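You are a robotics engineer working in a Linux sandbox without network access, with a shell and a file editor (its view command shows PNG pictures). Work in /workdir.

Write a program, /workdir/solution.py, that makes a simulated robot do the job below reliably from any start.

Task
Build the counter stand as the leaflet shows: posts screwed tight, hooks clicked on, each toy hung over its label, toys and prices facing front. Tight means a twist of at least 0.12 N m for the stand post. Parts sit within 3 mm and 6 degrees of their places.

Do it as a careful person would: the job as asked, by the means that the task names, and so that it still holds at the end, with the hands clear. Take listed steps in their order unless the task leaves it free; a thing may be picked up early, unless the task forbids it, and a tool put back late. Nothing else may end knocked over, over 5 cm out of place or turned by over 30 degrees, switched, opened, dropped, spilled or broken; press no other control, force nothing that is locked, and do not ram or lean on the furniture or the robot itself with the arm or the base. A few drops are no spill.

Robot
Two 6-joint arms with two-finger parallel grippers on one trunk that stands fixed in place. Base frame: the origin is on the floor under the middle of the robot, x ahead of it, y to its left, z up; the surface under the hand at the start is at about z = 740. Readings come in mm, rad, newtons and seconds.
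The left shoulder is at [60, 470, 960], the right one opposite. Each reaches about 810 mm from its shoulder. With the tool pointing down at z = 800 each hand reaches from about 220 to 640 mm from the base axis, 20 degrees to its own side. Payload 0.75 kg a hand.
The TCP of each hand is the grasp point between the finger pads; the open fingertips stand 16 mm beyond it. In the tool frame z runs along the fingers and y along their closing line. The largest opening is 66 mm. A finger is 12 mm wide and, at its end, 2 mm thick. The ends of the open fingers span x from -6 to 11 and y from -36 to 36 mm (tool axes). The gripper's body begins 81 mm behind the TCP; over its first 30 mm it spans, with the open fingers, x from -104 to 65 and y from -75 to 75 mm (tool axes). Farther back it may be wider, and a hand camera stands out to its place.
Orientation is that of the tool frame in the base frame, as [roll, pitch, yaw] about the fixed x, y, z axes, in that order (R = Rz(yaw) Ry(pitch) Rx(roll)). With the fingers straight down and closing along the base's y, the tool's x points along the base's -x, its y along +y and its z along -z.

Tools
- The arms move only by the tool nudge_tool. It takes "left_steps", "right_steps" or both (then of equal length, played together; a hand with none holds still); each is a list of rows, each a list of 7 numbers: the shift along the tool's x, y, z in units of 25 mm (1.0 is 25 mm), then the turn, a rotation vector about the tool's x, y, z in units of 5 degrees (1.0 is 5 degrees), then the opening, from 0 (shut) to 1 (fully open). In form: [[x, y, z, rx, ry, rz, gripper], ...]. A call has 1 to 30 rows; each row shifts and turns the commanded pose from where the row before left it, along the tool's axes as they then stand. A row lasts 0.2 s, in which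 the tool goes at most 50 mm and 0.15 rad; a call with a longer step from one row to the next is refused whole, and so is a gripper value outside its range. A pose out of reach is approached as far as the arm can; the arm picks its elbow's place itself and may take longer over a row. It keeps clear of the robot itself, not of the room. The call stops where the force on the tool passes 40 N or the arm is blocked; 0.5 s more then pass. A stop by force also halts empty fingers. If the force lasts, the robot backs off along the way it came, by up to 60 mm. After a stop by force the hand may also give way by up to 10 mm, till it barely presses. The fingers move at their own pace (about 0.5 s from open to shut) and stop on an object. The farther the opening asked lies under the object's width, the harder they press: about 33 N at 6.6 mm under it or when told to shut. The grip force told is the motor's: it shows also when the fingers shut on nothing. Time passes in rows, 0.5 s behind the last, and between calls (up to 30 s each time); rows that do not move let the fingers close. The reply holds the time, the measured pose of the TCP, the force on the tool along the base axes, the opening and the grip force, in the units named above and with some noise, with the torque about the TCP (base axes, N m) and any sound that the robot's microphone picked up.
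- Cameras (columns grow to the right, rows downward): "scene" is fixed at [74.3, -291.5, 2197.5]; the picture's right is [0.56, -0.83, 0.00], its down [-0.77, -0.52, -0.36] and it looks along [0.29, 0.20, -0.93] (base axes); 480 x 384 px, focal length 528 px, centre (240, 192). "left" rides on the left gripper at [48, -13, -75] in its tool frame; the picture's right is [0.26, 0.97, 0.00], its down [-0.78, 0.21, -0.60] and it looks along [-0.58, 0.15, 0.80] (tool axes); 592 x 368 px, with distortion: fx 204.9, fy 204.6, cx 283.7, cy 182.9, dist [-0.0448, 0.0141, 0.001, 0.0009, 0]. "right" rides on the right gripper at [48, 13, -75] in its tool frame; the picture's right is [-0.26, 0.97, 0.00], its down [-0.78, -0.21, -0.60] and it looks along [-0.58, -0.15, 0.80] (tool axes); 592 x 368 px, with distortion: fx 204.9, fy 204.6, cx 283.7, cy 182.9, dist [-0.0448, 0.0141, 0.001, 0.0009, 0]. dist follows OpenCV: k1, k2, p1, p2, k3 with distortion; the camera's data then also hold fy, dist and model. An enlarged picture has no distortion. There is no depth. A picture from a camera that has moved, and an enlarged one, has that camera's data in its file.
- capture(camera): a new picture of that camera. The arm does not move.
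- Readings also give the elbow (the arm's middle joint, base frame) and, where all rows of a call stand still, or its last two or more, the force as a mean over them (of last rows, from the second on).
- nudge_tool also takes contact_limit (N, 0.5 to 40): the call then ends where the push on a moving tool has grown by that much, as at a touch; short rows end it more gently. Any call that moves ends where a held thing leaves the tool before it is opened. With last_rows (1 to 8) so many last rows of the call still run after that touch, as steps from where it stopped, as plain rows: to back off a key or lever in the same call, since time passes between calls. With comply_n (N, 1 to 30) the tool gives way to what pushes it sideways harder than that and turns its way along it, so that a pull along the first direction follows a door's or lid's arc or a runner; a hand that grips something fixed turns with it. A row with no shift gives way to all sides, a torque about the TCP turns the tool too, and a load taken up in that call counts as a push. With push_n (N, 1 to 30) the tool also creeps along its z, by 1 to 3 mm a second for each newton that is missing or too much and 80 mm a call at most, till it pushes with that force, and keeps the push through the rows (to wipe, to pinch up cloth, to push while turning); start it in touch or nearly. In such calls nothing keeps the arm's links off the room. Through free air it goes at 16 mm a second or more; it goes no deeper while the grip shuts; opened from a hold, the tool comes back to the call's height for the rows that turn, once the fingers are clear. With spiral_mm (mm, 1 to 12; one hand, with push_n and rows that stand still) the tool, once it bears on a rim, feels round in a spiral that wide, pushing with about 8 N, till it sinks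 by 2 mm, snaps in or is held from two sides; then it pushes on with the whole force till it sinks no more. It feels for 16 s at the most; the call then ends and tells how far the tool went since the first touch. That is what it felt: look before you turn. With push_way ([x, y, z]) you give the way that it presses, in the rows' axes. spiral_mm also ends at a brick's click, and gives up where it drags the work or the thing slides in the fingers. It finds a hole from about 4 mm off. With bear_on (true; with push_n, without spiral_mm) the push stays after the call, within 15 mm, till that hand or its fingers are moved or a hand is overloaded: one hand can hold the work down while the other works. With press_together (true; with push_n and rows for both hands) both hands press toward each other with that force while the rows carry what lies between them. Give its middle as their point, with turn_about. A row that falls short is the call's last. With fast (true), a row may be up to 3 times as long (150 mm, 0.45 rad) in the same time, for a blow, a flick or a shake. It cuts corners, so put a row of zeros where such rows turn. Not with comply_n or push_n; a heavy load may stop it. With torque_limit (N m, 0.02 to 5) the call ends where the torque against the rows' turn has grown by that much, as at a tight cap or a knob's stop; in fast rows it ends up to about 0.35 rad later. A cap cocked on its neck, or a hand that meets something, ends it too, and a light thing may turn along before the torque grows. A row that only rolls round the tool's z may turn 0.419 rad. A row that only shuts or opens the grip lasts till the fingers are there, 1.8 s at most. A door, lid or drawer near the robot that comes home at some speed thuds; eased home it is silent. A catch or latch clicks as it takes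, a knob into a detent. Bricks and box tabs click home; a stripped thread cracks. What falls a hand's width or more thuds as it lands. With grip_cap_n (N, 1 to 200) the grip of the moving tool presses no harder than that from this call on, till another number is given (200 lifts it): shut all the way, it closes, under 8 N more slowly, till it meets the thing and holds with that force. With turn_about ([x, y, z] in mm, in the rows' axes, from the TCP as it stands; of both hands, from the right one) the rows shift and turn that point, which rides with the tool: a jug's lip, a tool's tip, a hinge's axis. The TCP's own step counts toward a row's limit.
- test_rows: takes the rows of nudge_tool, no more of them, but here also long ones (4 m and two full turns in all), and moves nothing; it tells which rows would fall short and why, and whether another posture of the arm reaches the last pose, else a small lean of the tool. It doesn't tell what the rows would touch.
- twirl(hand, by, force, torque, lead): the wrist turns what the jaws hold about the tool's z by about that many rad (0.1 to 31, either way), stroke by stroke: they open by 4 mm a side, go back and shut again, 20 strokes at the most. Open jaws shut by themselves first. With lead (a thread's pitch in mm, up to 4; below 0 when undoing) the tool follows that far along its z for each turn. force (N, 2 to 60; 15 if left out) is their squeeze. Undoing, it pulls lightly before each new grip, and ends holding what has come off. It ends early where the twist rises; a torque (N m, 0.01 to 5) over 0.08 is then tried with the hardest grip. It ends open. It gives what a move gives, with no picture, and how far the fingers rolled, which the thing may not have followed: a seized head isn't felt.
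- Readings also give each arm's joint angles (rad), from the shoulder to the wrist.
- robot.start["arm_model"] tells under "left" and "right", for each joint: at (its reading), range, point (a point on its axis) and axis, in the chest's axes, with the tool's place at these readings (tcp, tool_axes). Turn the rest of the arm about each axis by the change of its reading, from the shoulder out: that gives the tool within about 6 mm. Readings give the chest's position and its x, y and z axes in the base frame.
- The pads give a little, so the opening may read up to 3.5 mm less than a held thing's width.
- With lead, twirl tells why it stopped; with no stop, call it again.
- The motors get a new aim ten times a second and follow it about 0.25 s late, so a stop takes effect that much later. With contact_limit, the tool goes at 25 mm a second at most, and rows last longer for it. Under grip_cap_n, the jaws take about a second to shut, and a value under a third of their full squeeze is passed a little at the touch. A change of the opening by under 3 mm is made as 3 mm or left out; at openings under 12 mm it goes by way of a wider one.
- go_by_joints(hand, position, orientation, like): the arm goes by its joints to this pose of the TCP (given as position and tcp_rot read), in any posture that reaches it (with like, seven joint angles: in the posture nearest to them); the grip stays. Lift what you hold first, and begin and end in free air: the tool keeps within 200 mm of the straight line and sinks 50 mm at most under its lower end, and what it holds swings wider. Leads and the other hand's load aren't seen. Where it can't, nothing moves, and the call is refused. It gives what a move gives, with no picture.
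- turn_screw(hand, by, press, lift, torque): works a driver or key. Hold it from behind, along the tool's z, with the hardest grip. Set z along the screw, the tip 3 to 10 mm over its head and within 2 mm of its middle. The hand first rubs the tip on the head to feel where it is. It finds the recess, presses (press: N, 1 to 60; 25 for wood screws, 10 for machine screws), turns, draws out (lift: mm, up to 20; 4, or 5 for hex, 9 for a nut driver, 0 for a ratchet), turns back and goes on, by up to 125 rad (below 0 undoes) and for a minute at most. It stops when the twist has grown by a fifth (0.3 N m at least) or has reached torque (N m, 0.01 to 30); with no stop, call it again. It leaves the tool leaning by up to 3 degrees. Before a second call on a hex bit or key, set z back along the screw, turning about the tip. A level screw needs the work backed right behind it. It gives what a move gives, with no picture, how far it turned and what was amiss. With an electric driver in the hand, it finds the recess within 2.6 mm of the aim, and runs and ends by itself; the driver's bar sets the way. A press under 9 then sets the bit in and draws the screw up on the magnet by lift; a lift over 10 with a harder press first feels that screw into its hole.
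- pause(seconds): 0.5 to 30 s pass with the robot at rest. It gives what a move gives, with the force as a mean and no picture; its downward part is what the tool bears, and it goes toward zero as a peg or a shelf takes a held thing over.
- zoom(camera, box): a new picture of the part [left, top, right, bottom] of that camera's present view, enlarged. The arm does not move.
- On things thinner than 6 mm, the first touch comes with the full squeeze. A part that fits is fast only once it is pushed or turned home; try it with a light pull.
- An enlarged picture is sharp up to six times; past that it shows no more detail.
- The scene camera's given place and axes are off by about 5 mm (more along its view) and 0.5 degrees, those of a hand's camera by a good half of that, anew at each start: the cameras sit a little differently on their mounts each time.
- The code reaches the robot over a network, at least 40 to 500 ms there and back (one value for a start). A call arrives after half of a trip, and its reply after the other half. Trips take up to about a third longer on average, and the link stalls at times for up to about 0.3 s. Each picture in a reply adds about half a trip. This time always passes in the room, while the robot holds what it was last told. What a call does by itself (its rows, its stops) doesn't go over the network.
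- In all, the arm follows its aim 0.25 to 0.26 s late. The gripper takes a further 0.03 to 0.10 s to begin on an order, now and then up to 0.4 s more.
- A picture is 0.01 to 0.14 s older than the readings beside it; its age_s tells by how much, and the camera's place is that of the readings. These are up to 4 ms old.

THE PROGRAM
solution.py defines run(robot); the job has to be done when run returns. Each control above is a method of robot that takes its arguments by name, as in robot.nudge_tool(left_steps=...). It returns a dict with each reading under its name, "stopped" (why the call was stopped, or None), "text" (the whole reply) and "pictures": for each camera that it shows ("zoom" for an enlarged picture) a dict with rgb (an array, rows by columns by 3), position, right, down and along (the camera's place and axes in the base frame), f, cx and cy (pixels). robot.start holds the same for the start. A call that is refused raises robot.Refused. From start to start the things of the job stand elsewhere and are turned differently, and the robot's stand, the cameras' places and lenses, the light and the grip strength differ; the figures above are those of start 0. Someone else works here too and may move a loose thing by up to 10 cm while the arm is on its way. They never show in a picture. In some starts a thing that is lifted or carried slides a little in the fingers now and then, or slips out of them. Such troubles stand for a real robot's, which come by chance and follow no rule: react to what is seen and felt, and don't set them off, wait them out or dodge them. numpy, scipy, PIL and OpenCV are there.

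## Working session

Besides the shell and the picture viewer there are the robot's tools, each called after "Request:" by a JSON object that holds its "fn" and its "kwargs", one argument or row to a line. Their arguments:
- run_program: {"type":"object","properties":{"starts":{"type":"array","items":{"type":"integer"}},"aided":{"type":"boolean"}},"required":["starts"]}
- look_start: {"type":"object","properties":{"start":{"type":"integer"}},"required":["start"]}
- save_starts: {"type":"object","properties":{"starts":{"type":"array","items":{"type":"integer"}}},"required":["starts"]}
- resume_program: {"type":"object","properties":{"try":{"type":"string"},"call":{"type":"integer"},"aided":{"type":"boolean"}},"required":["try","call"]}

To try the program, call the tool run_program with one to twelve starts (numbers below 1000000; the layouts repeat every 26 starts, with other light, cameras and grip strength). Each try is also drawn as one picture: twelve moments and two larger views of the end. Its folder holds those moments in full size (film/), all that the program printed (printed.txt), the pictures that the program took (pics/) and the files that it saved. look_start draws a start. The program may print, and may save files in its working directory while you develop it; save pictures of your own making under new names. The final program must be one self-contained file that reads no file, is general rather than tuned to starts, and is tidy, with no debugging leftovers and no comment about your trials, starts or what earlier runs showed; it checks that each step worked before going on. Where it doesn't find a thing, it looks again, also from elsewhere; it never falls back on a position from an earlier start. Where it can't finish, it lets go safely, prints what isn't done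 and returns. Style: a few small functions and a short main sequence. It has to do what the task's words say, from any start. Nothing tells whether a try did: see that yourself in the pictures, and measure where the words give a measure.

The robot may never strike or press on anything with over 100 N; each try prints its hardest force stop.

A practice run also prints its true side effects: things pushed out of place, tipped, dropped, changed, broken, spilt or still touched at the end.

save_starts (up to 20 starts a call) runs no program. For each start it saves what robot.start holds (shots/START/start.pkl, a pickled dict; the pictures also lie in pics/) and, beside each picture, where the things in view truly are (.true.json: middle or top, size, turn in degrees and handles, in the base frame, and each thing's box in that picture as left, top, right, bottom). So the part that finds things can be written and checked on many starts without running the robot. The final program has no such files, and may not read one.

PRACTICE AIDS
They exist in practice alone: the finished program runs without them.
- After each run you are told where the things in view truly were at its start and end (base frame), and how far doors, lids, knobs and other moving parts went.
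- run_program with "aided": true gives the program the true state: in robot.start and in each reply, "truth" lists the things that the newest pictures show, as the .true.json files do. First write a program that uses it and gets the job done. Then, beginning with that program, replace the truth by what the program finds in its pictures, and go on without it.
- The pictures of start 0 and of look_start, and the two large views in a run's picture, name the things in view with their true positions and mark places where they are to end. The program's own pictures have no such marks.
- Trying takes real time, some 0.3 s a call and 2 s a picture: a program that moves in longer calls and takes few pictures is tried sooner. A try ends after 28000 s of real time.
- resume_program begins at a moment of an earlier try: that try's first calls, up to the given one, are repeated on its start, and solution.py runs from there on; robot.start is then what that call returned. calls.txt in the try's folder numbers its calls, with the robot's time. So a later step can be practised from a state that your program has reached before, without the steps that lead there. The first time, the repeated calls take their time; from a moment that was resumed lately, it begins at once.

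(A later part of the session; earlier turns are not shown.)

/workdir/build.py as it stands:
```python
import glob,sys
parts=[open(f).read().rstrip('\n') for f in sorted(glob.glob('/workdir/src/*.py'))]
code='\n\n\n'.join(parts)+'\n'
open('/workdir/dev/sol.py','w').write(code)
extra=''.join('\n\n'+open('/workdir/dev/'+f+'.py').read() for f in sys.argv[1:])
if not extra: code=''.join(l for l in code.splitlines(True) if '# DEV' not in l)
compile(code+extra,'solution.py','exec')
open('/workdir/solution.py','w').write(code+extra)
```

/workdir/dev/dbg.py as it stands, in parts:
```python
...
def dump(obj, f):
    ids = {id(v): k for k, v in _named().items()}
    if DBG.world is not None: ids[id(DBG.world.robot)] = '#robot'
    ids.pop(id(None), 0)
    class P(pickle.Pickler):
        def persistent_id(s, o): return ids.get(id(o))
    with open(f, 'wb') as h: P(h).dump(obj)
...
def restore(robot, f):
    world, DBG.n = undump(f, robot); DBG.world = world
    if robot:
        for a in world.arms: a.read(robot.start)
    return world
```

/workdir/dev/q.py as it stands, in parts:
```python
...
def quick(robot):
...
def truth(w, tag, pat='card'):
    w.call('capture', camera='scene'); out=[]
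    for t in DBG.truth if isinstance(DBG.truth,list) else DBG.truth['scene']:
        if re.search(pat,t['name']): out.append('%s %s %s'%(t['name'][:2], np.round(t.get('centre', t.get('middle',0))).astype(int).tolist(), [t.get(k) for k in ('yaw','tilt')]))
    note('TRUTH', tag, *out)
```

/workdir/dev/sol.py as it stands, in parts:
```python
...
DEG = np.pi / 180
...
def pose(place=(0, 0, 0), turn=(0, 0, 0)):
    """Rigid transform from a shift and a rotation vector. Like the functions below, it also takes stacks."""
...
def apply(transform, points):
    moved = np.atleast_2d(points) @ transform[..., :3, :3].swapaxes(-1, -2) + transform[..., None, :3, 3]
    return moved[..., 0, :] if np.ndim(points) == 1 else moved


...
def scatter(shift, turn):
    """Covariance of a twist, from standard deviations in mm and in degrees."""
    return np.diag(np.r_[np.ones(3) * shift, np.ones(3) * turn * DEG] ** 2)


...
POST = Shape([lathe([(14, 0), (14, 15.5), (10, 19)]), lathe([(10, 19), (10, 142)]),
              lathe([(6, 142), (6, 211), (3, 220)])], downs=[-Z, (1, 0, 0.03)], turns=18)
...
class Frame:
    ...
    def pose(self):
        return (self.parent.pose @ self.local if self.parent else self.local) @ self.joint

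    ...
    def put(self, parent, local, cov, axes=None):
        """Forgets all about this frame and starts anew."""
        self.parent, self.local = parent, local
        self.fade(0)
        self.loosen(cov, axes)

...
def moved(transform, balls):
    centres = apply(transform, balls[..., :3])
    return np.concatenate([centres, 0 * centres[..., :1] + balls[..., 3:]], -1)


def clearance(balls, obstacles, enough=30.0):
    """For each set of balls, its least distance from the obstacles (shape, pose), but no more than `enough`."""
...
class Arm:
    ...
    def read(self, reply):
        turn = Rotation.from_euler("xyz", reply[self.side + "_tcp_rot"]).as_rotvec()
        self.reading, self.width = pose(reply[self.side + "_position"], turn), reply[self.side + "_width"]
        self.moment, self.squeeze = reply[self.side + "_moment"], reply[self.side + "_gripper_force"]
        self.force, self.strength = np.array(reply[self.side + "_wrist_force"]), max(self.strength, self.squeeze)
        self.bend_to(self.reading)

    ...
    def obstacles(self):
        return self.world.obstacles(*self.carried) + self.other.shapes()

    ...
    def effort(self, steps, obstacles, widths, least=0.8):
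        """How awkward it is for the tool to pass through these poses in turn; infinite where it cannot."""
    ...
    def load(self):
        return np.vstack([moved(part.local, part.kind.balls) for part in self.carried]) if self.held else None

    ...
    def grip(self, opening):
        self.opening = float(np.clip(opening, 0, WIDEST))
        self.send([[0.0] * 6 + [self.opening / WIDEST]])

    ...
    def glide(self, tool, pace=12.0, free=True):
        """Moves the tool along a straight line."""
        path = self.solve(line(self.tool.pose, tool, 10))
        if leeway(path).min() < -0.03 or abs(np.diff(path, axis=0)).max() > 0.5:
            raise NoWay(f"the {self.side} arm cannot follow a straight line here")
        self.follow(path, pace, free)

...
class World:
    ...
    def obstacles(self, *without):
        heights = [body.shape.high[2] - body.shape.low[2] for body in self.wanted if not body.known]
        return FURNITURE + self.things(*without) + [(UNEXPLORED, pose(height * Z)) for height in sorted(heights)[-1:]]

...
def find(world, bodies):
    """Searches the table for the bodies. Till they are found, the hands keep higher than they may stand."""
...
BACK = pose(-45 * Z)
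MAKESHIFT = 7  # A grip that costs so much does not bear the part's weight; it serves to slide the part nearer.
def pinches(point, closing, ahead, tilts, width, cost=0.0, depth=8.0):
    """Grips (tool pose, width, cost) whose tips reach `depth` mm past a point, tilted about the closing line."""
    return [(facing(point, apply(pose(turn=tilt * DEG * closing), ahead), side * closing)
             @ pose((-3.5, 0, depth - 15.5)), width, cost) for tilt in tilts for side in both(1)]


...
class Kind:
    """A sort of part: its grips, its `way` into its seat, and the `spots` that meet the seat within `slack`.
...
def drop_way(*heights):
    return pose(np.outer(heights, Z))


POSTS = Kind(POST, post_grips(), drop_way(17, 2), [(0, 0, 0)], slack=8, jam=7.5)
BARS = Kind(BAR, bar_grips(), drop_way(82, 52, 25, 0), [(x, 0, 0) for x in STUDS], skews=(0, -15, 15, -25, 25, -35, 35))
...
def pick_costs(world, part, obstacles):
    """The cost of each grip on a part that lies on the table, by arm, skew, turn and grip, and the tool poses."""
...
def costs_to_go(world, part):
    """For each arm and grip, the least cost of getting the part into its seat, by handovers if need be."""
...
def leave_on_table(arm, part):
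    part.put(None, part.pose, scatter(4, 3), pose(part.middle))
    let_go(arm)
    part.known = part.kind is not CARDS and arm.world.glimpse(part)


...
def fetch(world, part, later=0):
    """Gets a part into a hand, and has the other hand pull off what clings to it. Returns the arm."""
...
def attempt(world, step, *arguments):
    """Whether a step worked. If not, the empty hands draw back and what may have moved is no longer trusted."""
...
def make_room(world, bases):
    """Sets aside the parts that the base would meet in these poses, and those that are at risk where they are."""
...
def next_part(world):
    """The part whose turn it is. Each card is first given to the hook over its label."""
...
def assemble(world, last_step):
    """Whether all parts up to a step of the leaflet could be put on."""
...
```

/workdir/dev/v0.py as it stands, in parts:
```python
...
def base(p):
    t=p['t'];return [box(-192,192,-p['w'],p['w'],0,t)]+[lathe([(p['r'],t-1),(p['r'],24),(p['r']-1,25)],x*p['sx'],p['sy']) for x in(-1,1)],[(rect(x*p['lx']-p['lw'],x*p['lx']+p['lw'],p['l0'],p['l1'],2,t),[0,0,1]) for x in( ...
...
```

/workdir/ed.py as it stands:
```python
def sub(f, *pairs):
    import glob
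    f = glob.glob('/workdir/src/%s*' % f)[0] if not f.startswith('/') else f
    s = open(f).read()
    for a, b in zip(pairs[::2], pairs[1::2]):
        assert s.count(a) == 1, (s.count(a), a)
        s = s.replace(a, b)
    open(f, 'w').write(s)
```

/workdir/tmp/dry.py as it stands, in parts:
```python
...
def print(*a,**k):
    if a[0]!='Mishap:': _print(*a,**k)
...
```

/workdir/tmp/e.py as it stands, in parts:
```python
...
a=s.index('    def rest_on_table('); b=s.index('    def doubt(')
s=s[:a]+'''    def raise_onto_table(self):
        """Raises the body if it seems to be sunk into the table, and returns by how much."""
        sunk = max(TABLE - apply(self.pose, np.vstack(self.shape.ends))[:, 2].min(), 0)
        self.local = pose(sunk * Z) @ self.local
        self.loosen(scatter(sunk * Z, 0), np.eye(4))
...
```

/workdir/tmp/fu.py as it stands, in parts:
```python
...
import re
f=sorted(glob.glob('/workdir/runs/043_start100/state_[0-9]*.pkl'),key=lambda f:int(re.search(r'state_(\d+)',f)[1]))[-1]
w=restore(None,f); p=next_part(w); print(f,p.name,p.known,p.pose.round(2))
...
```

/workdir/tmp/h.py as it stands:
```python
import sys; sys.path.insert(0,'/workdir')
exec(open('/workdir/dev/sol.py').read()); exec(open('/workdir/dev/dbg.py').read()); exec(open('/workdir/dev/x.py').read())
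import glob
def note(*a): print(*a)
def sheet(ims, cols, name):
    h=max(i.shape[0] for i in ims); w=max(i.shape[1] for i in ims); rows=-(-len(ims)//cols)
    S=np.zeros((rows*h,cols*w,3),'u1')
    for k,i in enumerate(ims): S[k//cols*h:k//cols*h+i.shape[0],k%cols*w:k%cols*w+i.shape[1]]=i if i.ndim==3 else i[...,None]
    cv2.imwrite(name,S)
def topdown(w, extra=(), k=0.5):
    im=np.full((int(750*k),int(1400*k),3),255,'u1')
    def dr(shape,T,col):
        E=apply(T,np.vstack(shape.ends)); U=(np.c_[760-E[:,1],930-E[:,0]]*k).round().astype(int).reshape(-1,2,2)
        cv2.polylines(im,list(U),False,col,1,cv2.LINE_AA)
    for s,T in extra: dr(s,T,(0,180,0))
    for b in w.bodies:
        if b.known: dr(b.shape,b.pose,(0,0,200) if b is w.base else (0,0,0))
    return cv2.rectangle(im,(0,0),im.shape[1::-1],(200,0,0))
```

```bash
cd /workdir && ls tmp/seen | tr '\n' ' '; cat > dev/hf.py <<'E'
def run(robot):
    w=quick(robot); h=w.parts[-1]
    def topple(w):
        arm=fetch(w,h)
        for s in (1,-1):
            about=pose(h.pose[:3,3]); T=pose(-15*Z)@about@pose(turn=s*48*DEG*h.pose[:3,0])@inv(about)@arm.tool.pose
            if arm.effort([T[None],T[None]@BACK],arm.obstacles(),17)[0]<np.inf: break
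        arm.glide(T); arm.grip(40); leave_on_table(arm,h); h.known=False
    make_room(w,[w.base.pose])
    assemble(w,3)
    attempt(w,topple); attempt(w,withdraw); truth(w,'flat','header')
    for p in w.parts[:-1]: p.done=True
    assemble(w,8)
    attempt(w,withdraw); print(h.done)
E
python build.py dbg x q hf
```

```text
0.pkl 0b.pkl 1.pkl 10.pkl 11.pkl 11b.pkl 12.pkl 12b.pkl 12c.pkl 13.pkl 13b.pkl 13c.pkl 14.pkl 14c.pkl 15.pkl 16.pkl 16b.pkl 17.pkl 17b.pkl 18.pkl 19.pkl 19c.pkl 1c.pkl 2.pkl 20.pkl 21.pkl 21b.pkl 21c.pkl 22.pkl 22b.pkl 22c.pkl 23.pkl 23b.pkl 24.pkl 25.pkl 25b.pkl 25c.pkl 2c.pkl 3.pkl 3b.pkl 4.pkl 4c.pkl 5.pkl 6.pkl 7.pkl 7c.pkl 8.pkl 9.pkl 9c.pkl 
```

Request:
{"fn": "run_program", "kwargs": {
  "starts": [2605,2616],
  "aided": true
}}

```text
start 2605: the program ran to its end; ended at 1215 s after 658 calls; force stops 0; side effects: none; picture: runs/058_start2605/film.png
truly, at the start (base frame, mm): stand base middle [525.0, 50.0, 752.0], turned -90.0 degrees; hook bar middle [410.0, 50.0, 765.0], turned -90.0 degrees; yellow toy card middle [592.0, 489.0, 751.0], turned -10.0 degrees; blue toy card middle [269.0, 470.0, 751.0], turned 88.0 degrees; green toy card middle [666.0, 324.0, 751.0], turned 69.0 degrees; pink toy card middle [458.0, 490.0, 755.0], turned -112.0 degrees; price ticket holder middle [285.0, -294.0, 753.0], turned -50.0 degrees; price ticket holder middle [463.0, -347.0, 753.0], turned -50.0 degrees; price ticket holder middle [454.0, -262.0, 753.0], turned 33.0 degrees; price ticket holder middle [274.0, -98.0, 753.0], turned -94.0 degrees; header sign middle [322.0, 50.0, 770.0], turned -90.0 degrees; stand post middle [585.0, 413.0, 864.0], turned -90.0 degrees; stand post middle [585.0, 337.0, 864.0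], turned -90.0 degrees; display hook middle [587.0, -162.0, 750.0], turned 164.0 degrees; display hook middle [556.0, -262.0, 782.0], turned -90.0 degrees; display hook middle [556.0, -308.0, 782.0], turned -90.0 degrees
truly, at the end (base frame, mm): stand base middle [527.0, 49.0, 752.0], turned -90.0 degrees; hook bar middle [566.0, 49.0, 917.0], turned -90.0 degrees; yellow toy card middle [592.0, 489.0, 751.0], turned -10.0 degrees; blue toy card middle [269.0, 470.0, 751.0], turned 88.0 degrees; green toy card middle [666.0, 324.0, 751.0], turned 69.0 degrees; pink toy card middle [458.0, 490.0, 755.0], turned -112.0 degrees; price ticket holder middle [285.0, -294.0, 753.0], turned -50.0 degrees; price ticket holder middle [463.0, -347.0, 753.0], turned -50.0 degrees; price ticket holder middle [454.0, -262.0, 753.0], turned 33.0 degrees; price ticket holder middle [274.0, -98.0, 753.0], turned -94.0 degrees; header sign middle [569.0, 49.0, 977.0], turned 90.0 degrees; stand post middle [568.0, -123.0, 862.0], turned 128.0 degrees; stand post middle [570.0, 221.0, 862.0], turned -106.0 degrees; display hook middle [390.0, -434.0, 750.0], turned -131.0 degrees; display hook middle [556.0, -262.0, 782.0], turned -90.0 degrees; display hook middle [556.0, -308.0, 782.0], turned -90.0 degrees
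Mishap: the left arm is not where it was sent
True

start 2616: the program ran to its end; ended at 660 s after 413 calls; force stops 0; side effects: none; picture: runs/058_start2616/film.png
truly, at the start (base frame, mm): stand base middle [559.0, 52.0, 752.0], turned -94.0 degrees; hook bar middle [417.0, -204.0, 765.0], turned -98.0 degrees; yellow toy card middle [481.0, 473.0, 751.0], turned -117.0 degrees; blue toy card middle [298.0, 345.0, 751.0], turned -27.0 degrees; green toy card middle [507.0, 318.0, 751.0], turned -83.0 degrees; pink toy card middle [701.0, 492.0, 751.0], turned 58.0 degrees; price ticket holder middle [297.0, -367.0, 753.0], turned -84.0 degrees; price ticket holder middle [618.0, -439.0, 753.0], turned 18.0 degrees; price ticket holder middle [471.0, -465.0, 753.0], turned 177.0 degrees; price ticket holder middle [333.0, -269.0, 753.0], turned 38.0 degrees; header sign middle [331.0, 46.0, 770.0], turned -87.0 degrees; stand post middle [665.0, 384.0, 864.0], turned -112.0 degrees; stand post middle [637.0, 313.0, 864.0], turned -112.0 degrees; display hook middle [557.0, -244.0, 782.0], turned -73.0 degrees; display hook middle [571.0, -288.0, 782.0], turned -73.0 degrees; display hook middle [584.0, -332.0, 782.0], turned -73.0 degrees
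truly, at the end (base frame, mm): stand base middle [560.0, 51.0, 752.0], turned -94.0 degrees; hook bar middle [417.0, -204.0, 765.0], turned -98.0 degrees; yellow toy card middle [481.0, 473.0, 751.0], turned -117.0 degrees; blue toy card middle [298.0, 345.0, 751.0], turned -27.0 degrees; green toy card middle [507.0, 318.0, 751.0], turned -83.0 degrees; pink toy card middle [701.0, 492.0, 751.0], turned 58.0 degrees; price ticket holder middle [297.0, -367.0, 753.0], turned -84.0 degrees; price ticket holder middle [618.0, -439.0, 753.0], turned 18.0 degrees; price ticket holder middle [471.0, -465.0, 753.0], turned 177.0 degrees; price ticket holder middle [333.0, -269.0, 753.0], turned 38.0 degrees; header sign middle [541.0, 1.0, 763.0], turned -78.0 degrees; stand post middle [798.0, 281.0, 751.0], turned -108.0 degrees; stand post middle [613.0, 220.0, 862.0], turned -52.0 degrees; display hook middle [557.0, -244.0, 782.0], turned -73.0 degrees; display hook middle [571.0, -288.0, 782.0], turned -73.0 degrees; display hook middle [584.0, -332.0, 782.0], turned -73.0 degrees
Mishap: stopped in row 7 (left hand): the held thing left the tool; the commanded pose is now the measured one
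Mishap: no hand gets at the post
Mishap: no hand gets at the post
Mishap: no hand gets at the post
Mishap: no hand gets at the post
Mishap: no hand gets at the post
Mishap: no hand gets at the post
Mishap: the header does not sit in its seat
Mishap: no hand gets at the header
Mishap: no hand gets at the header
Mishap: no hand gets at the header
Mishap: no hand gets at the header
Mishap: no hand gets at the header
Mishap: no hand gets at the header
False
```

```bash
cd /workdir; ./lg 058_start2605 'INSTALL|MISHAP|PICK|GRIP|SEAT|SITS|STEP|TRUTH|LIFT|HANDOVER|CONFIRM' 200 | tail -40; grep -B8 -A3 "MISHAP" runs/058_start2605/log.txt | cut -c1-200;  ./lg 058_start2616 'INSTALL|MISHAP|PICK|GRIP|SEAT|SITS|STEP|TRUTH|LIFT|HANDOVER|CONFIRM' 200 | tail -70
```

```text
297 PICK post 0 0 16 15 7.4 192 [-2.22 0 125.83] [0.82 0 -0.57]
303 GRIP post 20 18.9 28.0
303 LIFT [1 1 1 1 1] [10 10 10 10 10.]
304 SEAT inf
304 HANDOVER post 5.0 [16 16 16 17 17 17 17 17 18 17 18 18.] [1.11 -1.93 55.83] [-0.41 0.71 -0.57]
316 GRIP post 20 19.1 28.5
318 SEAT 0.6
340 STEP 1 ([[1.2, 0.6, 3.7]], [0.4, 0.0, 0.1]) [-1.7 -0.9 -1.5] True
344 SITS post ([[0.7, 0.9, 3.5]], [0.4, -0.1, -0.0])
486 SITS post ([[2.3, -0.2, 1.8]], [0.1, -0.2, -0.1])
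490 SITS post ([[0.6, 0.4, 0.1]], [0.8, 0.3, -0.1])
490 INSTALL bar 2 0
490 PICK bar 0 0 0 19 10.3 442 [-24.2 -11.75 18.79] [0.34 0 -0.94]
499 GRIP bar 3.5 3.6 27.9
499 LIFT [1 1 1 1 1] [10 10 10 10 10.]
500 SEAT inf
500 HANDOVER bar 7.8 [18 18 19 19 21 24 24 25 25 25 25 26.] [10.43 -19.9 11] [-0.57 0.82 0]
514 GRIP bar 22.0 21.6 28.3
516 SEAT 1.2
547 STEP 1 ([[0.7, -0.0, 74.2], [0.7, -1.2, 71.6]], [2.4, 0.4, -0.2]) [-9.7 -10.1 3.8] True
550 STEP 1 ([[2.0, -2.5, 37.0], [1.9, -2.6, 44.8]], [-0.5, -1.3, -0.0]) [-0.5 -0.4 -6.6] True
553 STEP 1 ([[1.5, -5.2, 23.8], [1.4, -5.4, 29.2]], [-0.8, -0.9, -0.0]) [4.3 6.4 -12.9] True
556 STEP 2 ([[1.5, -1.3, 23.1], [1.5, -1.2, 27.7]], [0.1, -0.8, 0.0]) [-8 -8.1 -1.8] True
559 STEP 3 ([[-0.4, -1.1, 6.9], [-0.4, -1.6, 6.9]], [0.1, 0.0, -0.1]) [-9.6 -9.3 0.9] True
562 STEP 3 ([[-1.1, -2.4, -0.9], [-1.1, -2.0, -0.3]], [-0.7, -0.1, 0.1]) [-0.7 0.2 -3.4] True
566 SITS bar ([[-0.1, -3.2, -0.2], [-0.1, -2.5, -1.0]], [-0.3, 0.1, 0.1])
566 PICK header 0 0 0 24 1.1 157 [-3.5 0 50.5] [0 0 -1.]
576 GRIP header 4 3.1 27.9
576 LIFT [1 1 1 1 1] [10 10 10 10 10.]
585 MISHAP the left arm is not where it was sent [54.2, 35.7]
592 TRUTH flat he [310, 53, 749] [-88.0, 104]
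592 INSTALL header 15 0
612 CONFIRM header True [316.85 50.16 750.06]
612 PICK header 0 0 0 72 27.5 12 [21.5 -10.5 30] [0 1 0.]
622 GRIP header 60 59.0 27.8
622 LIFT [1 1 1 1 1] [10 10 10 10 10.]
623 SEAT 1.0
648 STEP 1 ([[1.0, -1.2, 6.9], [1.0, -0.0, 5.5]], [0.2, 0.2, 0.2]) [-1.1 0.8 -0.6] True
651 STEP 2 ([[1.3, -1.4, 1.5], [1.3, -0.4, 1.6]], [0.2, -0.0, 0.2]) [0.1 -0.1 -1.1] True
655 SITS header ([[1.7, -1.6, 0.6], [1.7, 0.0, 0.8]], [0.6, -0.0, 0.3])
[577 1105s c36]     move l 6 2.3s tcp [330.5  40.9 824.2] miss [ 1.8 -1.4 -3.9] dq [ 0.1 12.6 -9.2  4.  -3.9  0.6] F [ 2.4 -4.7 -1.6] w 3.1
[578 1111s c36]     move l 29 6.2s tcp [300.5  41.4 796.5] miss [7.4 0.4 4.3] dq [  72.   -49.2  -31.2 -222.8  -85.1  254.1] F [ 0.2  0.2 -1.5] w 3.1
[578 1111s c36] ASTRAY [-1.39  0.7   1.73  1.18  0.95 -0.65] [-1.32  0.65  1.7   0.96  0.86 -0.4 ] ['t: 1111.2', 'left_position: [299.1, 43.2, 798.7]', 'left_tcp_rot: [2.447, -0.021, 1.557]', 'left_wr
[581 1116s c36]     move l 6 2.5s tcp [283.8  45.  835.6] miss [10.9  3.4  3.3] dq [  83.6  -19.8  -53.4 -230.1  -13.6  268.9] F [-0.8  1.2 -0.8] w 54.2
[581 1116s c36] ASTRAY [-1.38  0.56  1.73  0.9   0.94 -0.37] [-1.29  0.54  1.67  0.67  0.93 -0.1 ] ['t: 1115.9', 'left_position: [282.3, 48.1, 836.8]', 'left_tcp_rot: [2.613, -0.051, 1.55]', 'left_wri
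[582 1116s c36]   fit s_header FAIL share 0.48 sur 13.4 inno [ 1.  -4.8 -7.7 -8.8 -7.5 -2.1] at [313.8  45.  781.1]
[583 1116s c36]   fit l_header FAIL share 0.44 sur 7.8 inno [  1.7 -12.6  -2.5   0.6  -3.8   2.1] at [313.8  45.  781.1]
[584 1116s c37]   fit r_header FAIL share 0.38 sur 1.0 inno [-0.9 -0.1 -1.4  3.4 -0.9  0.8] at [313.8  45.  781.1]
[585 1121s c37] MISHAP the left arm is not where it was sent [54.2, 35.7]
[587 1124s c37]     move l 2 2.3s tcp [  39.9  251.5 1115.4] miss [-0.1  1.5 -4.6] dq [-7.8  2.6 13.8  7.3  0.  -8.5] F [-0.5 -0.2  0.1] w 54.2
[588 1124s c37]   fit s_base ok share 0.98 sur 0.2 inno [-1.  -0.2 -0.1 -0.1  0.   0.1] at [534.6  46.8 752.5]
[589 1124s c37]   fit s_rack FAIL share 0.35 sur 8.7 inno [21.8  7.4  0.   0.1 -0.  -1. ] at [592.6 373.2 750. ]
25 CONFIRM base True [572.9 51.31 752.51]
61 INSTALL post 0 0
61 PICK post 0 0 12 6 1.8 131 [-6.24 0 50.1] [0.82 0 -0.57]
72 GRIP post 20 19.0 32.5
72 LIFT [1 1 1 1 1] [10 10 10 10 10.]
73 SEAT 0.6
90 STEP 1 ([[-0.1, 0.2, 3.8]], [0.6, 0.1, 0.5]) [-7.2 2.5 1.8] True
94 SITS post ([[-0.0, 0.2, 4.1]], [0.8, 0.2, -0.2])
207 SITS post ([[-1.1, -0.7, 2.2]], [0.5, -0.0, -0.2])
207 INSTALL post 1 0
207 PICK post 0 0 16 15 7.4 137 [-2.22 0 125.83] [0.82 0 -0.57]
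215 GRIP post 20 18.8 32.6
215 LIFT [1 1 1 1 1] [10 10 10 10 10.]
216 SEAT inf
216 HANDOVER post 4.9 [16 16 16 16 16 16 16 16 16 16 16 16.] [-2.3 -3.98 55.4] [0.47 0.81 -0.34]
217 MISHAP stopped in row 7 (left hand): the held thing left the tool; the commanded pose is now the measured one [0.0, 66.0]
225 INSTALL post 1 1
246 CONFIRM post True [809.81 282.23 755.42]
246 PICK post 0 0 0 0 inf 0 [-3.01 0 44.22] [0.87 0 0.5]
246 MISHAP no hand gets at the post [65.5, 66.0]
252 INSTALL post 1 2
252 PICK post 0 0 0 0 inf 0 [-3.01 0 44.22] [0.87 0 0.5]
252 MISHAP no hand gets at the post [65.5, 66.0]
256 INSTALL post 1 3
256 PICK post 0 0 0 0 inf 0 [-3.01 0 44.22] [0.87 0 0.5]
256 MISHAP no hand gets at the post [65.5, 66.0]
260 INSTALL post 1 4
260 PICK post 0 0 0 0 inf 0 [-3.01 0 44.22] [0.87 0 0.5]
260 MISHAP no hand gets at the post [65.5, 66.0]
264 INSTALL post 1 5
264 PICK post 0 0 0 0 inf 0 [-3.01 0 44.22] [0.87 0 0.5]
264 MISHAP no hand gets at the post [65.5, 66.0]
268 INSTALL post 1 6
268 PICK post 0 0 0 0 inf 0 [-3.01 0 44.22] [0.87 0 0.5]
268 MISHAP no hand gets at the post [65.5, 66.0]
272 PICK header 0 0 0 26 1.1 148 [-2.43 0 51.55] [-0.34 0 -0.94]
280 GRIP header 4 3.0 33.5
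280 LIFT [1 1 1 1 1] [10 10 10 10 10.]
288 TRUTH flat he [374, 50, 749] [-87.0, 104]
288 INSTALL header 15 0
308 CONFIRM header True [381.84 52.7 750.12]
308 PICK header 0 0 0 60 27.4 6 [-28.5 -10.5 30] [0 1 0.]
318 GRIP header 60 59.0 32.4
318 LIFT [1 1 1 1 1] [10 10 10 10 10.]
319 SEAT 0.6
345 STEP 1 ([[0.0, -2.0, 5.5], [-0.0, 0.5, 5.9]], [-0.4, -0.1, 0.4]) [0 0 -1.1] True
348 STEP 2 ([[0.4, -1.4, 1.1], [0.4, -0.0, 2.6]], [-0.2, -0.2, 0.2]) [-1.2 0.6 -0.6] True
362 MISHAP the header does not sit in its seat [66.0, 66.0]
367 INSTALL header 15 1
387 CONFIRM header True [548.92 1.88 762.4]
387 PICK header 0 0 0 0 inf 0 [-103.5 0 50.5] [0 0 -1.]
387 MISHAP no hand gets at the header [66.0, 66.0]
393 INSTALL header 15 2
393 PICK header 0 0 0 0 inf 0 [-103.5 0 50.5] [0 0 -1.]
393 MISHAP no hand gets at the header [66.0, 66.0]
397 INSTALL header 15 3
397 PICK header 0 0 0 0 inf 0 [-103.5 0 50.5] [0 0 -1.]
397 MISHAP no hand gets at the header [66.0, 66.0]
401 INSTALL header 15 4
401 PICK header 0 0 0 0 inf 0 [-103.5 0 50.5] [0 0 -1.]
401 MISHAP no hand gets at the header [66.0, 66.0]
405 INSTALL header 15 5
405 PICK header 0 0 0 0 inf 0 [-103.5 0 50.5] [0 0 -1.]
405 MISHAP no hand gets at the header [66.0, 66.0]
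409 INSTALL header 15 6
409 PICK header 0 0 0 0 inf 0 [-103.5 0 50.5] [0 0 -1.]
409 MISHAP no hand gets at the header [66.0, 66.0]
```

View /workdir/runs/058_start2616/film.png

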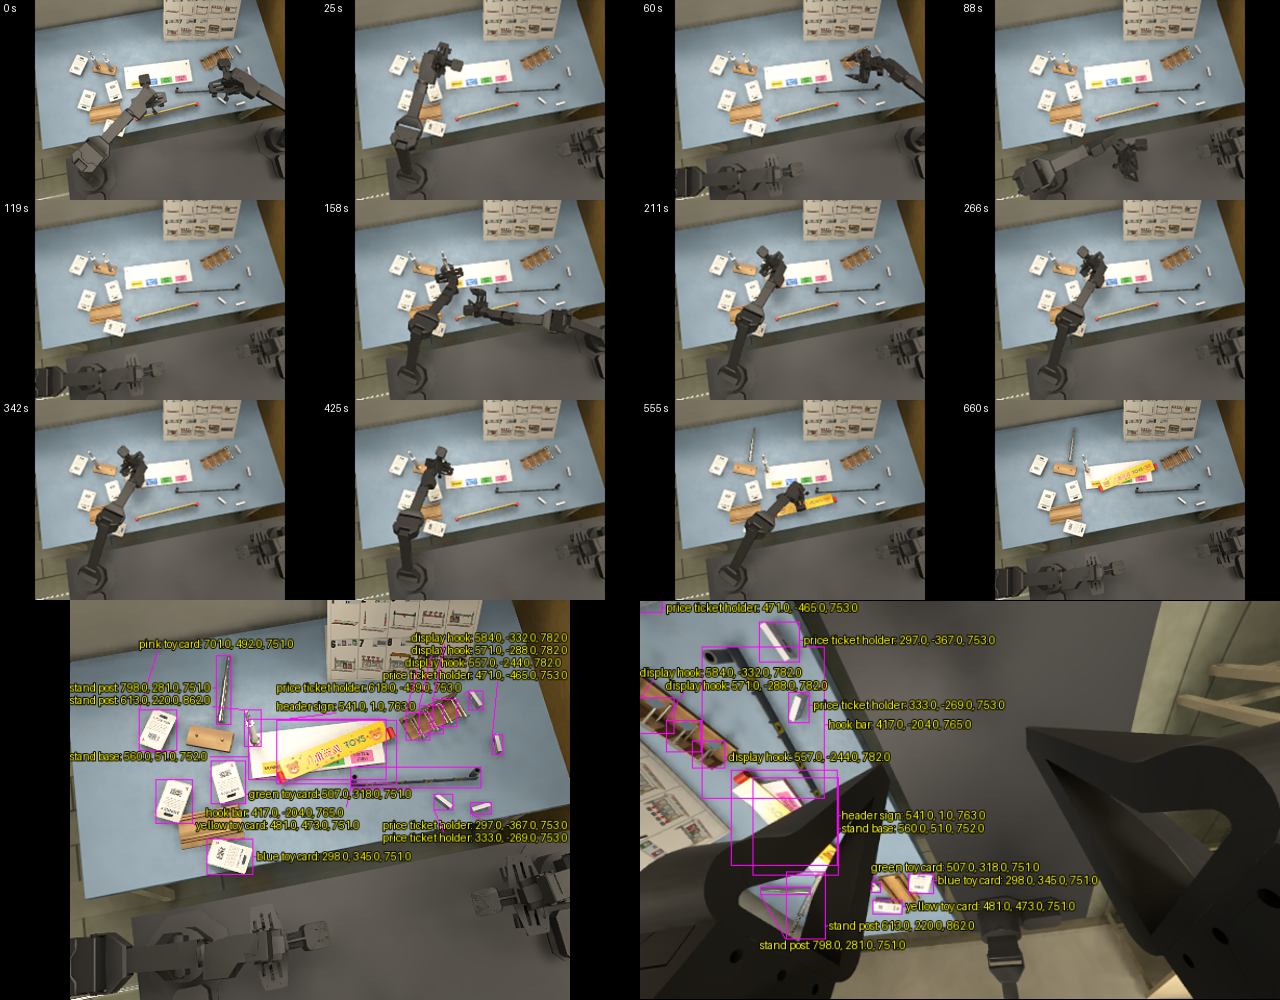

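```bash
cd /workdir && cat > tmp/pf.py <<'E'
exec(open('/workdir/tmp/h.py').read())
w=restore(None,'/workdir/runs/058_start2616/state_252.pkl')
p=w.parts[1]; print(p.pose.round(2), apply(p.pose,220*Z))
def G():
    for z,width in ((8,28),(30,20),(50,20),(120,20),(185,12),(203,12)):
        for t in range(-80,81,10):
            yield from pinches(z*Z,Y,X,[t],width,7,6)
K=Kind(POST,G(),drop_way(17,2),[(0,0,0)],skews=(0,-15,15,-30,30)); p.kind=K
c,tools=pick_costs(w,p,w.obstacles())
for k in np.argsort(c,axis=None)[:20]:
    side,skew,turn,grip=np.unravel_index(k,c.shape); g=K.grips[0,grip]
    print(c.flat[k].round(1),side,round(K.skews[skew]/DEG),turn,g[:3,3].round(),g[:3,2].round(2),tools[skew,turn,grip][:3,2].round(2))
E
python tmp/pf.py; grep -l "no hand gets at the post" runs/0[45]*/printed.txt; grep -h "no hand gets" runs/0[45]*/printed.txt | sort | uniq -c; for f in $(grep -l "no hand gets" runs/0[45]*/printed.txt); do echo $f $(grep -h "no hand gets" $f | sort | uniq -c) $(tail -1 $f | cut -c1-60); done
```

```text
[[ -0.02   0.27   0.96 703.92]
 [ -0.     0.96  -0.27 311.89]
 [ -1.    -0.01  -0.02 757.38]
 [  0.     0.     0.     1.  ]] [915.73 252.56 753.46]
10.2 0 0 0 [-10.   0.  27.] [0.77 0.   0.64] [ 0.6  -0.18 -0.78]
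10.6 0 0 0 [-10.   0.   6.] [0.87 0.   0.5 ] [ 0.46 -0.14 -0.87]
10.7 0 0 0 [-10.   0.  47.] [0.77 0.   0.64] [ 0.6  -0.18 -0.78]
11.4 0 0 17 [-10.   0.  27.] [0.77 0.   0.64] [ 0.53 -0.43 -0.73]
11.8 0 0 0 [-10.   0.   5.] [0.77 0.   0.64] [ 0.6  -0.18 -0.78]
12.3 0 0 17 [-9.  0. 45.] [0.64 0.   0.77] [ 0.67 -0.42 -0.62]
13.2 0 -15 0 [-5.  0. 21.] [0.77 0.   0.64] [ 0.54 -0.33 -0.78]
13.4 0 -15 0 [-10.   0.   6.] [0.87 0.   0.5 ] [ 0.41 -0.25 -0.87]
13.6 0 -15 0 [-10.   0.   5.] [0.77 0.   0.64] [ 0.54 -0.33 -0.78]
13.6 0 -15 0 [-9.  0. 45.] [0.64 0.   0.77] [ 0.65 -0.39 -0.66]
13.8 0 -15 1 [-10.   0.  27.] [0.77 0.   0.64] [ 0.67 -0.1  -0.73]
13.8 0 15 17 [-10.   0.  47.] [0.77 0.   0.64] [ 0.63 -0.28 -0.73]
14.0 0 -15 0 [-10.   0.  27.] [0.77 0.   0.64] [ 0.54 -0.33 -0.78]
14.5 0 15 17 [-10.   0.  28.] [0.87 0.   0.5 ] [ 0.48 -0.31 -0.82]
14.5 0 -15 0 [-6.  0.  0.] [0.87 0.   0.5 ] [ 0.41 -0.25 -0.87]
14.5 0 -15 0 [-9.  0. 25.] [0.64 0.   0.77] [ 0.65 -0.39 -0.66]
14.6 0 -15 1 [-10.   0.  47.] [0.77 0.   0.64] [ 0.67 -0.1  -0.73]
inf 1 30 17 [ -6.   0. 195.] [0.87 0.   0.5 ] [ 0.55 -0.17 -0.82]
inf 1 30 17 [-10.   0. 201.] [0.87 0.   0.5 ] [ 0.55 -0.17 -0.82]
inf 1 30 17 [ -8.   0. 196.] [0.94 0.   0.34] [ 0.4  -0.24 -0.89]
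runs/040_start39/printed.txt
runs/040_start43/printed.txt
runs/058_start2616/printed.txt
     25 Mishap: no hand gets at the bar
      9 Mishap: no hand gets at the base
     11 Mishap: no hand gets at the header
     12 Mishap: no hand gets at the hook
     11 Mishap: no hand gets at the post
     32 Mishap: no hand gets at the toy card
runs/040_start38/printed.txt 2 Mishap: no hand gets at the base Not done: post, post, bar, hook, hook, hook, hook, toy card,
runs/040_start39/printed.txt 3 Mishap: no hand gets at the post Not done: post, bar, hook, hook, hook, hook, toy card, toy c
runs/040_start43/printed.txt 1 Mishap: no hand gets at the base 6 Mishap: no hand gets at the hook 2 Mishap: no hand gets at the post ENOUGH ['post', 'post', 'bar', 'hook', 'hook', 'hook', 'hook
runs/040_start45/printed.txt 2 Mishap: no hand gets at the base 13 Mishap: no hand gets at the toy card Not done: toy card, toy card, price holder, price holder, pr
runs/040_start48/printed.txt 2 Mishap: no hand gets at the base ENOUGH ['hook', 'toy card', 'toy card', 'toy card', 'toy car
runs/040_start81/printed.txt 6 Mishap: no hand gets at the bar Not done: bar, hook, hook, hook, hook, toy card, toy card, t
runs/041_start43/printed.txt 6 Mishap: no hand gets at the hook ENOUGH [521.69 86.73] -79.56072236214159
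runs/042_start107/printed.txt 2 Mishap: no hand gets at the toy card The stand is built.
runs/042_start74/printed.txt 2 Mishap: no hand gets at the bar Not done: bar, hook, hook, hook, hook, toy card, toy card, t
runs/043_start100/printed.txt 5 Mishap: no hand gets at the toy card Not done: toy card, price holder, price holder, price holder
runs/043_start79/printed.txt 4 Mishap: no hand gets at the bar Not done: bar, hook, hook, hook, hook, toy card, toy card, t
runs/043_start80/printed.txt 6 Mishap: no hand gets at the bar Not done: bar, hook, hook, hook, hook, toy card, toy card, t
runs/043_start85/printed.txt 6 Mishap: no hand gets at the toy card Not done: toy card, toy card, toy card, price holder, price
runs/046_start111/printed.txt 1 Mishap: no hand gets at the toy card The stand is built.
runs/046_start121/printed.txt 7 Mishap: no hand gets at the bar Not done: bar, hook, hook, hook, hook, toy card, toy card, t
runs/046_start129/printed.txt 5 Mishap: no hand gets at the toy card Not done: toy card, toy card, toy card, toy card, price hold
runs/055_start150/printed.txt 2 Mishap: no hand gets at the base The stand is built.
runs/057_start161/printed.txt 5 Mishap: no hand gets at the header Not done: header
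runs/058_start2616/printed.txt 6 Mishap: no hand gets at the header 6 Mishap: no hand gets at the post False
```

```bash
cd /workdir && cat > tmp/cov.py <<'E'
import os; os.environ['OMP_NUM_THREADS']=os.environ['OPENBLAS_NUM_THREADS']='1'
exec(open('/workdir/tmp/h.py').read())
import time,pickle,collections
def note(*a): pass
half=int(sys.argv[1]); names=sys.argv[2].split(','); N=int(sys.argv[3]); out=[]
for run in sorted(glob.glob('/workdir/runs/05[25]_*'))[half::2]:
    cnt=collections.Counter(); rng=np.random.default_rng(int(run[-3:]))
    for f in sorted(glob.glob(run+'/state_[0-9]*.pkl'),key=lambda f:int(f.split('_')[-1][:-4])):
        try: w=restore(None,f)
        except Exception as e: print(f,e); continue
        p=next_part(w)
        if p is None or p.name[:3] not in names or p.tries or not p.known or p.parent or any(a.held for a in w.arms): continue
        cnt[p.name]+=1
        if cnt[p.name] not in (1,3) and p.name!='post': continue
        later=costs_to_go(w,p); a=p.middle; b=(p.host.pose@p.seat)[:3,3]; k=0
        for _ in range(200):
            at=a+rng.random()**2*(b-a)+rng.normal(0,45,3); r=rng.integers(len(p.shape.rests)) if p.name!='post' else 1
            P=pose((*at[:2],w.base.pose[2,3]),rng.uniform(0,6.28)*Z)@p.shape.rests[r]
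            if p.name=='post': P=P@pose(100*Z); P[2,3]=w.base.pose[2,3]+p.shape.rests[1][2,3]
            if p.name in('bar','header'):
                P=pose((*at[:2],w.base.pose[2,3]),(np.arctan2(p.pose[1,0],p.pose[0,0])-np.arctan2(p.shape.rests[r][1,0],p.shape.rests[r][0,0])+rng.normal(0,0.3))*Z)@p.shape.rests[r]
            on=(abs(apply(inv(w.base.pose),apply(P,p.shape.middle)))[:2]<(192,68)).all(); P[2,3]+=12*on
            if clearance(moved(P,p.kind.balls*[1,1,1,0]),w.obstacles(p)[1:])<-0.1 or at[0]<225: continue
            p.put(None,P,scatter(1,1))
            c,tools=pick_costs(w,p,w.obstacles())
            ms=np.min(later)+6 if (p.pose[2,2]>0.9)!=(p.kind is POSTS) or os.environ.get('MS') else np.inf
            t=c+np.where(p.kind.costs<MAKESHIFT,later,ms)[:,None,None]
            out.append((p.name,r,on,t.min(),c.min(),f,P,p.middle,apply(inv(w.base.pose),p.middle))); k+=1
            if k==N: break
pickle.dump(out,open('/workdir/tmp/cov%d.pkl'%half,'wb'))
E
cat > tmp/cov2.py <<'E'
import pickle,numpy as np,collections,sys
out=sum((pickle.load(open('/workdir/tmp/cov%d.pkl'%h,'rb')) for h in (0,1)),[])
for n in dict.fromkeys(o[0] for o in out):
    for r in range(5):
        S=[o for o in out if o[0]==n and o[1]==r]
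        if S:
            B=[o for o in S if o[3]==np.inf]
            print(n,r,len(S),'bad',len(B),'onbase',sum(o[2] for o in B),'/',sum(o[2] for o in S),'pickable',sum(o[4]<np.inf for o in B),[(*o[7][:2].round().astype(int).tolist(),'b',*o[8][:2].round().astype(int).tolist()) for o in B[:8]])
E
time (python tmp/cov.py 0 pos,bar,hoo,toy,pri,hea 4 & python tmp/cov.py 1 pos,bar,hoo,toy,pri,hea 4; wait); python tmp/cov2.py
```

```text
post 1 192 bad 24 onbase 1 / 82 pickable 0 [(758, 384, 'b', -339, 226), (629, 114, 'b', -86, 67), (735, -45, 'b', 60, 189), (785, 271, 'b', -232, 277), (777, 227, 'b', -187, 198), (808, 328, 'b', -294, 214), (666, -75, 'b', 120, 106), (785, 101, 'b', -67, 214)]
bar 0 39 bad 0 onbase 0 / 18 pickable 0 []
bar 1 32 bad 0 onbase 0 / 20 pickable 0 []
bar 2 25 bad 24 onbase 14 / 15 pickable 24 [(562, 25, 'b', -44, 55), (522, -4, 'b', 30, 1), (475, 96, 'b', -15, -28), (341, 55, 'b', -19, -161), (430, -196, 'b', 260, -117), (368, -226, 'b', 295, -176), (470, -38, 'b', -27, -2), (487, -17, 'b', -48, 15)]
hook 0 33 bad 3 onbase 0 / 17 pickable 0 [(558, 83, 'b', 25, 83), (637, -14, 'b', 47, 89), (631, 106, 'b', -60, 87)]
hook 1 32 bad 1 onbase 0 / 16 pickable 0 [(610, 106, 'b', -102, 131)]
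hook 2 35 bad 8 onbase 2 / 13 pickable 0 [(648, 20, 'b', 22, 118), (653, -120, 'b', 162, 124), (612, -38, 'b', 86, 50), (540, 57, 'b', -60, 56), (656, 115, 'b', -68, 121), (580, 68, 'b', -3, 98), (591, -14, 'b', 105, 117), (646, -44, 'b', -12, 115)]
hook 3 36 bad 11 onbase 3 / 20 pickable 0 [(588, -187, 'b', 159, 120), (606, 76, 'b', -27, 33), (559, -95, 'b', 82, 110), (556, -22, 'b', 42, 91), (570, 61, 'b', 3, 87), (606, -103, 'b', 194, 136), (578, 34, 'b', 113, 35), (626, 13, 'b', -14, 167)]
hook 4 44 bad 5 onbase 0 / 15 pickable 0 [(614, -114, 'b', 156, 85), (609, -58, 'b', 104, 103), (577, -26, 'b', 10, 110), (579, 33, 'b', 57, 103), (572, 51, 'b', -40, 105)]
toy card 0 41 bad 2 onbase 1 / 5 pickable 0 [(548, 50, 'b', -6, 46), (626, 118, 'b', -73, 90)]
toy card 1 21 bad 3 onbase 1 / 3 pickable 0 [(531, 117, 'b', -74, -1), (804, 473, 'b', -495, 227), (663, 211, 'b', -146, 183)]
toy card 2 46 bad 4 onbase 4 / 8 pickable 0 [(541, 152, 'b', -108, 42), (509, 128, 'b', -23, 35), (542, 198, 'b', -106, 62), (596, 30, 'b', -86, 63)]
toy card 3 32 bad 0 onbase 0 / 3 pickable 0 []
toy card 4 36 bad 3 onbase 1 / 7 pickable 0 [(603, -43, 'b', -23, 130), (566, -108, 'b', 43, 95), (560, 133, 'b', -110, 63)]
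price holder 0 99 bad 5 onbase 4 / 17 pickable 3 [(530, -69, 'b', 158, -18), (591, -57, 'b', 89, 17), (471, -41, 'b', 79, 13), (410, -44, 'b', 96, -46), (637, -162, 'b', 211, 100)]
price holder 1 77 bad 8 onbase 8 / 16 pickable 2 [(529, 4, 'b', -18, 26), (528, -48, 'b', 86, -21), (420, -95, 'b', 32, -51), (488, 21, 'b', -13, 13), (425, -172, 'b', 190, -2), (410, -140, 'b', 190, -26), (460, -20, 'b', 61, -2), (467, 65, 'b', 4, -33)]
header 0 45 bad 4 onbase 3 / 4 pickable 0 [(582, -74, 'b', 119, 67), (576, 127, 'b', -137, 72), (576, 103, 'b', -41, 64), (439, 65, 'b', 31, -37)]
header 1 43 bad 16 onbase 15 / 18 pickable 0 [(492, 130, 'b', -81, -5), (531, -10, 'b', 41, 20), (502, 71, 'b', -44, 5), (528, 88, 'b', -57, 33), (463, 28, 'b', 13, -41), (234, 127, 'b', -95, -266), (408, -58, 'b', -5, -63), (528, 2, 'b', 51, -14)]
real	1m44.508s
user	3m8.468s
sys	0m10.344s
```

```bash
cd /workdir && cat > tmp/sl.py <<'E'
import glob,re
for f in sorted(glob.glob('runs/0[45]*/log.txt')):
    L=open(f).read().split('\n'); g=None
    for i,l in enumerate(L):
        if ' GRIP ' in l: g=l
        if 'MISHAP' in l and 'left the tool' in l:
            c=next((x for x in L[i:] if 'CONFIRM' in x and 'True' in x),'')
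            print(f[5:18],g[:45],'|',l[:52],'|',c[c.find('CONF')+8:][:50])
E
python tmp/sl.py; ls -d runs/0[45]*/log.txt | wc -l
```

```text
040_start48/l [307 736s c87] GRIP price holder 11 10.1 33.4 | [777 1637s c177] MISHAP stopped in row 3 (left hand) | base True [390.96 -30.95 752.5 ]
040_start81/l [525 1224s c59] GRIP bar 3.5 3.5 33.0 | [526 1227s c59] MISHAP stopped in row 8 (left hand): | bar True [317.45  91.71 753.88]
042_start47/l [724 1838s c119] GRIP hook 3.0 2.7 26.9 | [725 1840s c119] MISHAP stopped in row 6 (right hand | hook True [ 624.64 -539.42  762.85]
042_start71/l [1352 3347s c448] GRIP post 20 19.0 28.0 | [1355 3358s c448] MISHAP stopped in row 13 (left han | post True [467.38 506.64 751.45]
042_start74/l [355 795s c161] GRIP bar 20.0 19.5 30.6 | [357 802s c163] MISHAP stopped in row 10 (right hand | bar True [ 296.09 -173.91  752.31]
042_start74/l [828 1771s c219] GRIP bar 20.0 19.5 30.6 | [840 1810s c223] MISHAP stopped in row 6 (right hand | bar True [679.99 504.84 754.45]
043_start77/l [250 704s c148] GRIP post 20 18.7 25.1 | [252 709s c148] MISHAP stopped in row 10 (left hand) | post True [583.87 386.42 867.61]
043_start80/l [550 1365s c157] GRIP bar 20.0 19.6 32.2 | [553 1379s c160] MISHAP stopped in row 15 (right han | bar True [585.14 -61.23 763.13]
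043_start85/l [1392 2555s c130] GRIP hook 3.0 2.7 24.2 | [1393 2557s c130] MISHAP stopped in row 8 (right han | hook True [ 586.71 -436.58  762.63]
043_start92/l [307 710s c61] GRIP post 20 18.7 33.3 | [309 716s c61] MISHAP stopped in row 13 (left hand): | 
96Traceback (most recent call last):
  File "/workdir/tmp/sl.py", line 8, in <module>
    print(f[5:18],g[:45],'|',l[:52],'|',c[c.find('CONF')+8:][:50])
                  ~^^^^^
TypeError: 'NoneType' object is not subscriptable
```

```bash
cd /workdir && sed -i 's/g=None/g=""/' tmp/sl.py && python tmp/sl.py | tail -n +11
```

```text
044_start2648  | [131 281s c9] MISHAP stopped in row 5 (left hand): t | 
044_start2673  | [121 202s c15] MISHAP stopped in row 5 (left hand):  | 
046_start105/ [1626 3520s c301] GRIP header 4 3.2 24.0 | [1627 3521s c301] MISHAP stopped in row 7 (left hand | header True [357.93 -15.13 770.32]
046_start118/ [930 1933s c124] GRIP toy card 1.6 6.5 27.6 | [933 1944s c125] MISHAP stopped in row 15 (left hand | toy card True [384.86 -26.23 752.28]
046_start121/ [363 856s c117] GRIP hook 3.0 2.6 27.2 | [468 1082s c152] MISHAP stopped in row 5 (right hand | base True [493.35 -52.12 752.51]
046_start133/ [1152 2511s c176] GRIP price holder 11 10.4 2 | [1157 2529s c176] MISHAP stopped in row 9 (left hand | price holder True [351.98 213.   746.04]
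050_start106/ [997 1986s c4] GRIP toy card 1.6 7.2 33.2 | [1016 2039s c9] MISHAP stopped in row 4 (left hand): | toy card True [406.28  67.07 757.02]
052_start137/ [1011 1941s c118] GRIP toy card 1.6 7.0 27.8 | [1012 1942s c118] MISHAP stopped in row 3 (left hand | toy card True [426.61 662.02 753.16]
052_start140/ [538 1378s c71] GRIP bar 3.5 3.6 25.9 | [539 1380s c71] MISHAP stopped in row 6 (left hand): | bar True [413.45  43.6  765.94]
055_start147/ [1028 2351s c143] GRIP bar 3.5 3.6 26.3 | [1032 2362s c144] MISHAP stopped in row 9 (left hand | bar True [573.91 109.52 787.66]
055_start148/ [986 1837s c120] GRIP toy card 1.6 9.3 25.7 | [987 1839s c120] MISHAP stopped in row 4 (left hand) | toy card True [250.23 217.88 751.15]
055_start150/ [1406 2547s c146] GRIP header 4 3.0 33.2 | [1408 2553s c146] MISHAP stopped in row 10 (left han | header True [396.3   -7.69 770.29]
055_start152/ [248 558s c76] GRIP bar 3.5 3.7 23.0 | [280 630s c86] MISHAP stopped in row 23 (left hand): | base True [477.2   58.55 752.53]
055_start157/ [709 1379s c94] GRIP hook 2.7 1.6 33.3 | [759 1443s c98] MISHAP stopped in row 7 (left hand): | 
058_start2616 [215 442s c16] GRIP post 20 18.8 32.6 | [217 447s c17] MISHAP stopped in row 7 (left hand):  | post True [809.81 282.23 755.42]
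```

```bash
cd /workdir && cat > tmp/e59.py <<'E'
from ed import sub
sub('80','def pick_costs(world, part, obstacles):','def pick_costs(world, part, obstacles, later=0):',
'for arm in world.arms]) + 10 * (least < 0)','for arm in world.arms]) + 10 * (least < 0) + later',
'''    kind, (costs, tools) = part.kind, pick_costs(world, part, world.obstacles())
    may_slide = len(part.approaches) < 6 and part.pose[2, 2] > 0.9
    after_sliding = np.min(later) + 6 * np.any(later) if may_slide else np.inf
    costs += np.where(kind.costs < MAKESHIFT, later * np.ones((2, 1)), after_sliding)[:, None, None]
''','''    kind, upright = part.kind, part.pose[2, 2] > 0.9
    may_slide = len(part.approaches) < 6 and upright == (kind is BARS)
    after_sliding = np.min(later) + 6 * np.any(later) if may_slide else np.inf
    afterwards = np.where(kind.costs < MAKESHIFT, later * np.ones((2, 1)), after_sliding)[:, None, None]
    costs, tools = pick_costs(world, part, world.obstacles(), afterwards)
''')
sub('70','''    yield from pinches(13 * Z, Y, X, (30, 36, 39, 42), 28, 4, 6)
''','''    yield from pinches(13 * Z, Y, X, (30, 36, 39, 42), 28, 4, 6)
    for z, width in ((32, 19.9), (85, 19.9), (160, 12), (203, 12)):
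        yield from pinches(z * Z, Y, X, (-60, -45, -20, 0, 20, 45, 60), width, MAKESHIFT, 5)
''')
E
PYTHONPATH=. python tmp/e59.py && python build.py dbg x e1 && python - <<'E'
import re
s=open('/workdir/tmp/cov.py').read()
a=s.index("            c,tools=pick_costs"); b=s.index("            out.append")
s=s[:a]+'''            ms=np.min(later)+6 if (p.pose[2,2]>0.9)==(p.kind is BARS) else np.inf
            t=c=pick_costs(w,p,w.obstacles(),np.where(p.kind.costs<MAKESHIFT,later,ms)[:,None,None])[0]
'''+s[b:]
open('/workdir/tmp/cov.py','w').write(s)
E
time (python tmp/cov.py 0 pos,bar 4 & python tmp/cov.py 1 pos,bar 4; wait); python tmp/cov2.py
```

```text
post 1 192 bad 9 onbase 0 / 82 pickable 0 [(785, 101, 'b', -67, 214), (793, 333, 'b', -298, 225), (841, 393, 'b', -361, 270), (734, 66, 'b', -16, 202), (755, 57, 'b', -11, 219), (765, -11, 'b', -20, 307), (806, 485, 'b', -399, 328), (697, 108, 'b', -50, 152)]
bar 0 39 bad 0 onbase 0 / 18 pickable 0 []
bar 1 32 bad 0 onbase 0 / 20 pickable 0 []
bar 2 25 bad 11 onbase 11 / 15 pickable 0 [(562, 25, 'b', -44, 55), (522, -4, 'b', 30, 1), (470, -38, 'b', -27, -2), (487, -17, 'b', -48, 15), (531, 33, 'b', -1, -40), (531, 64, 'b', -16, -5), (502, -15, 'b', 64, -34), (511, 0, 'b', 64, 28)]
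real	1m8.716s
user	2m0.454s
sys	0m8.970s
```

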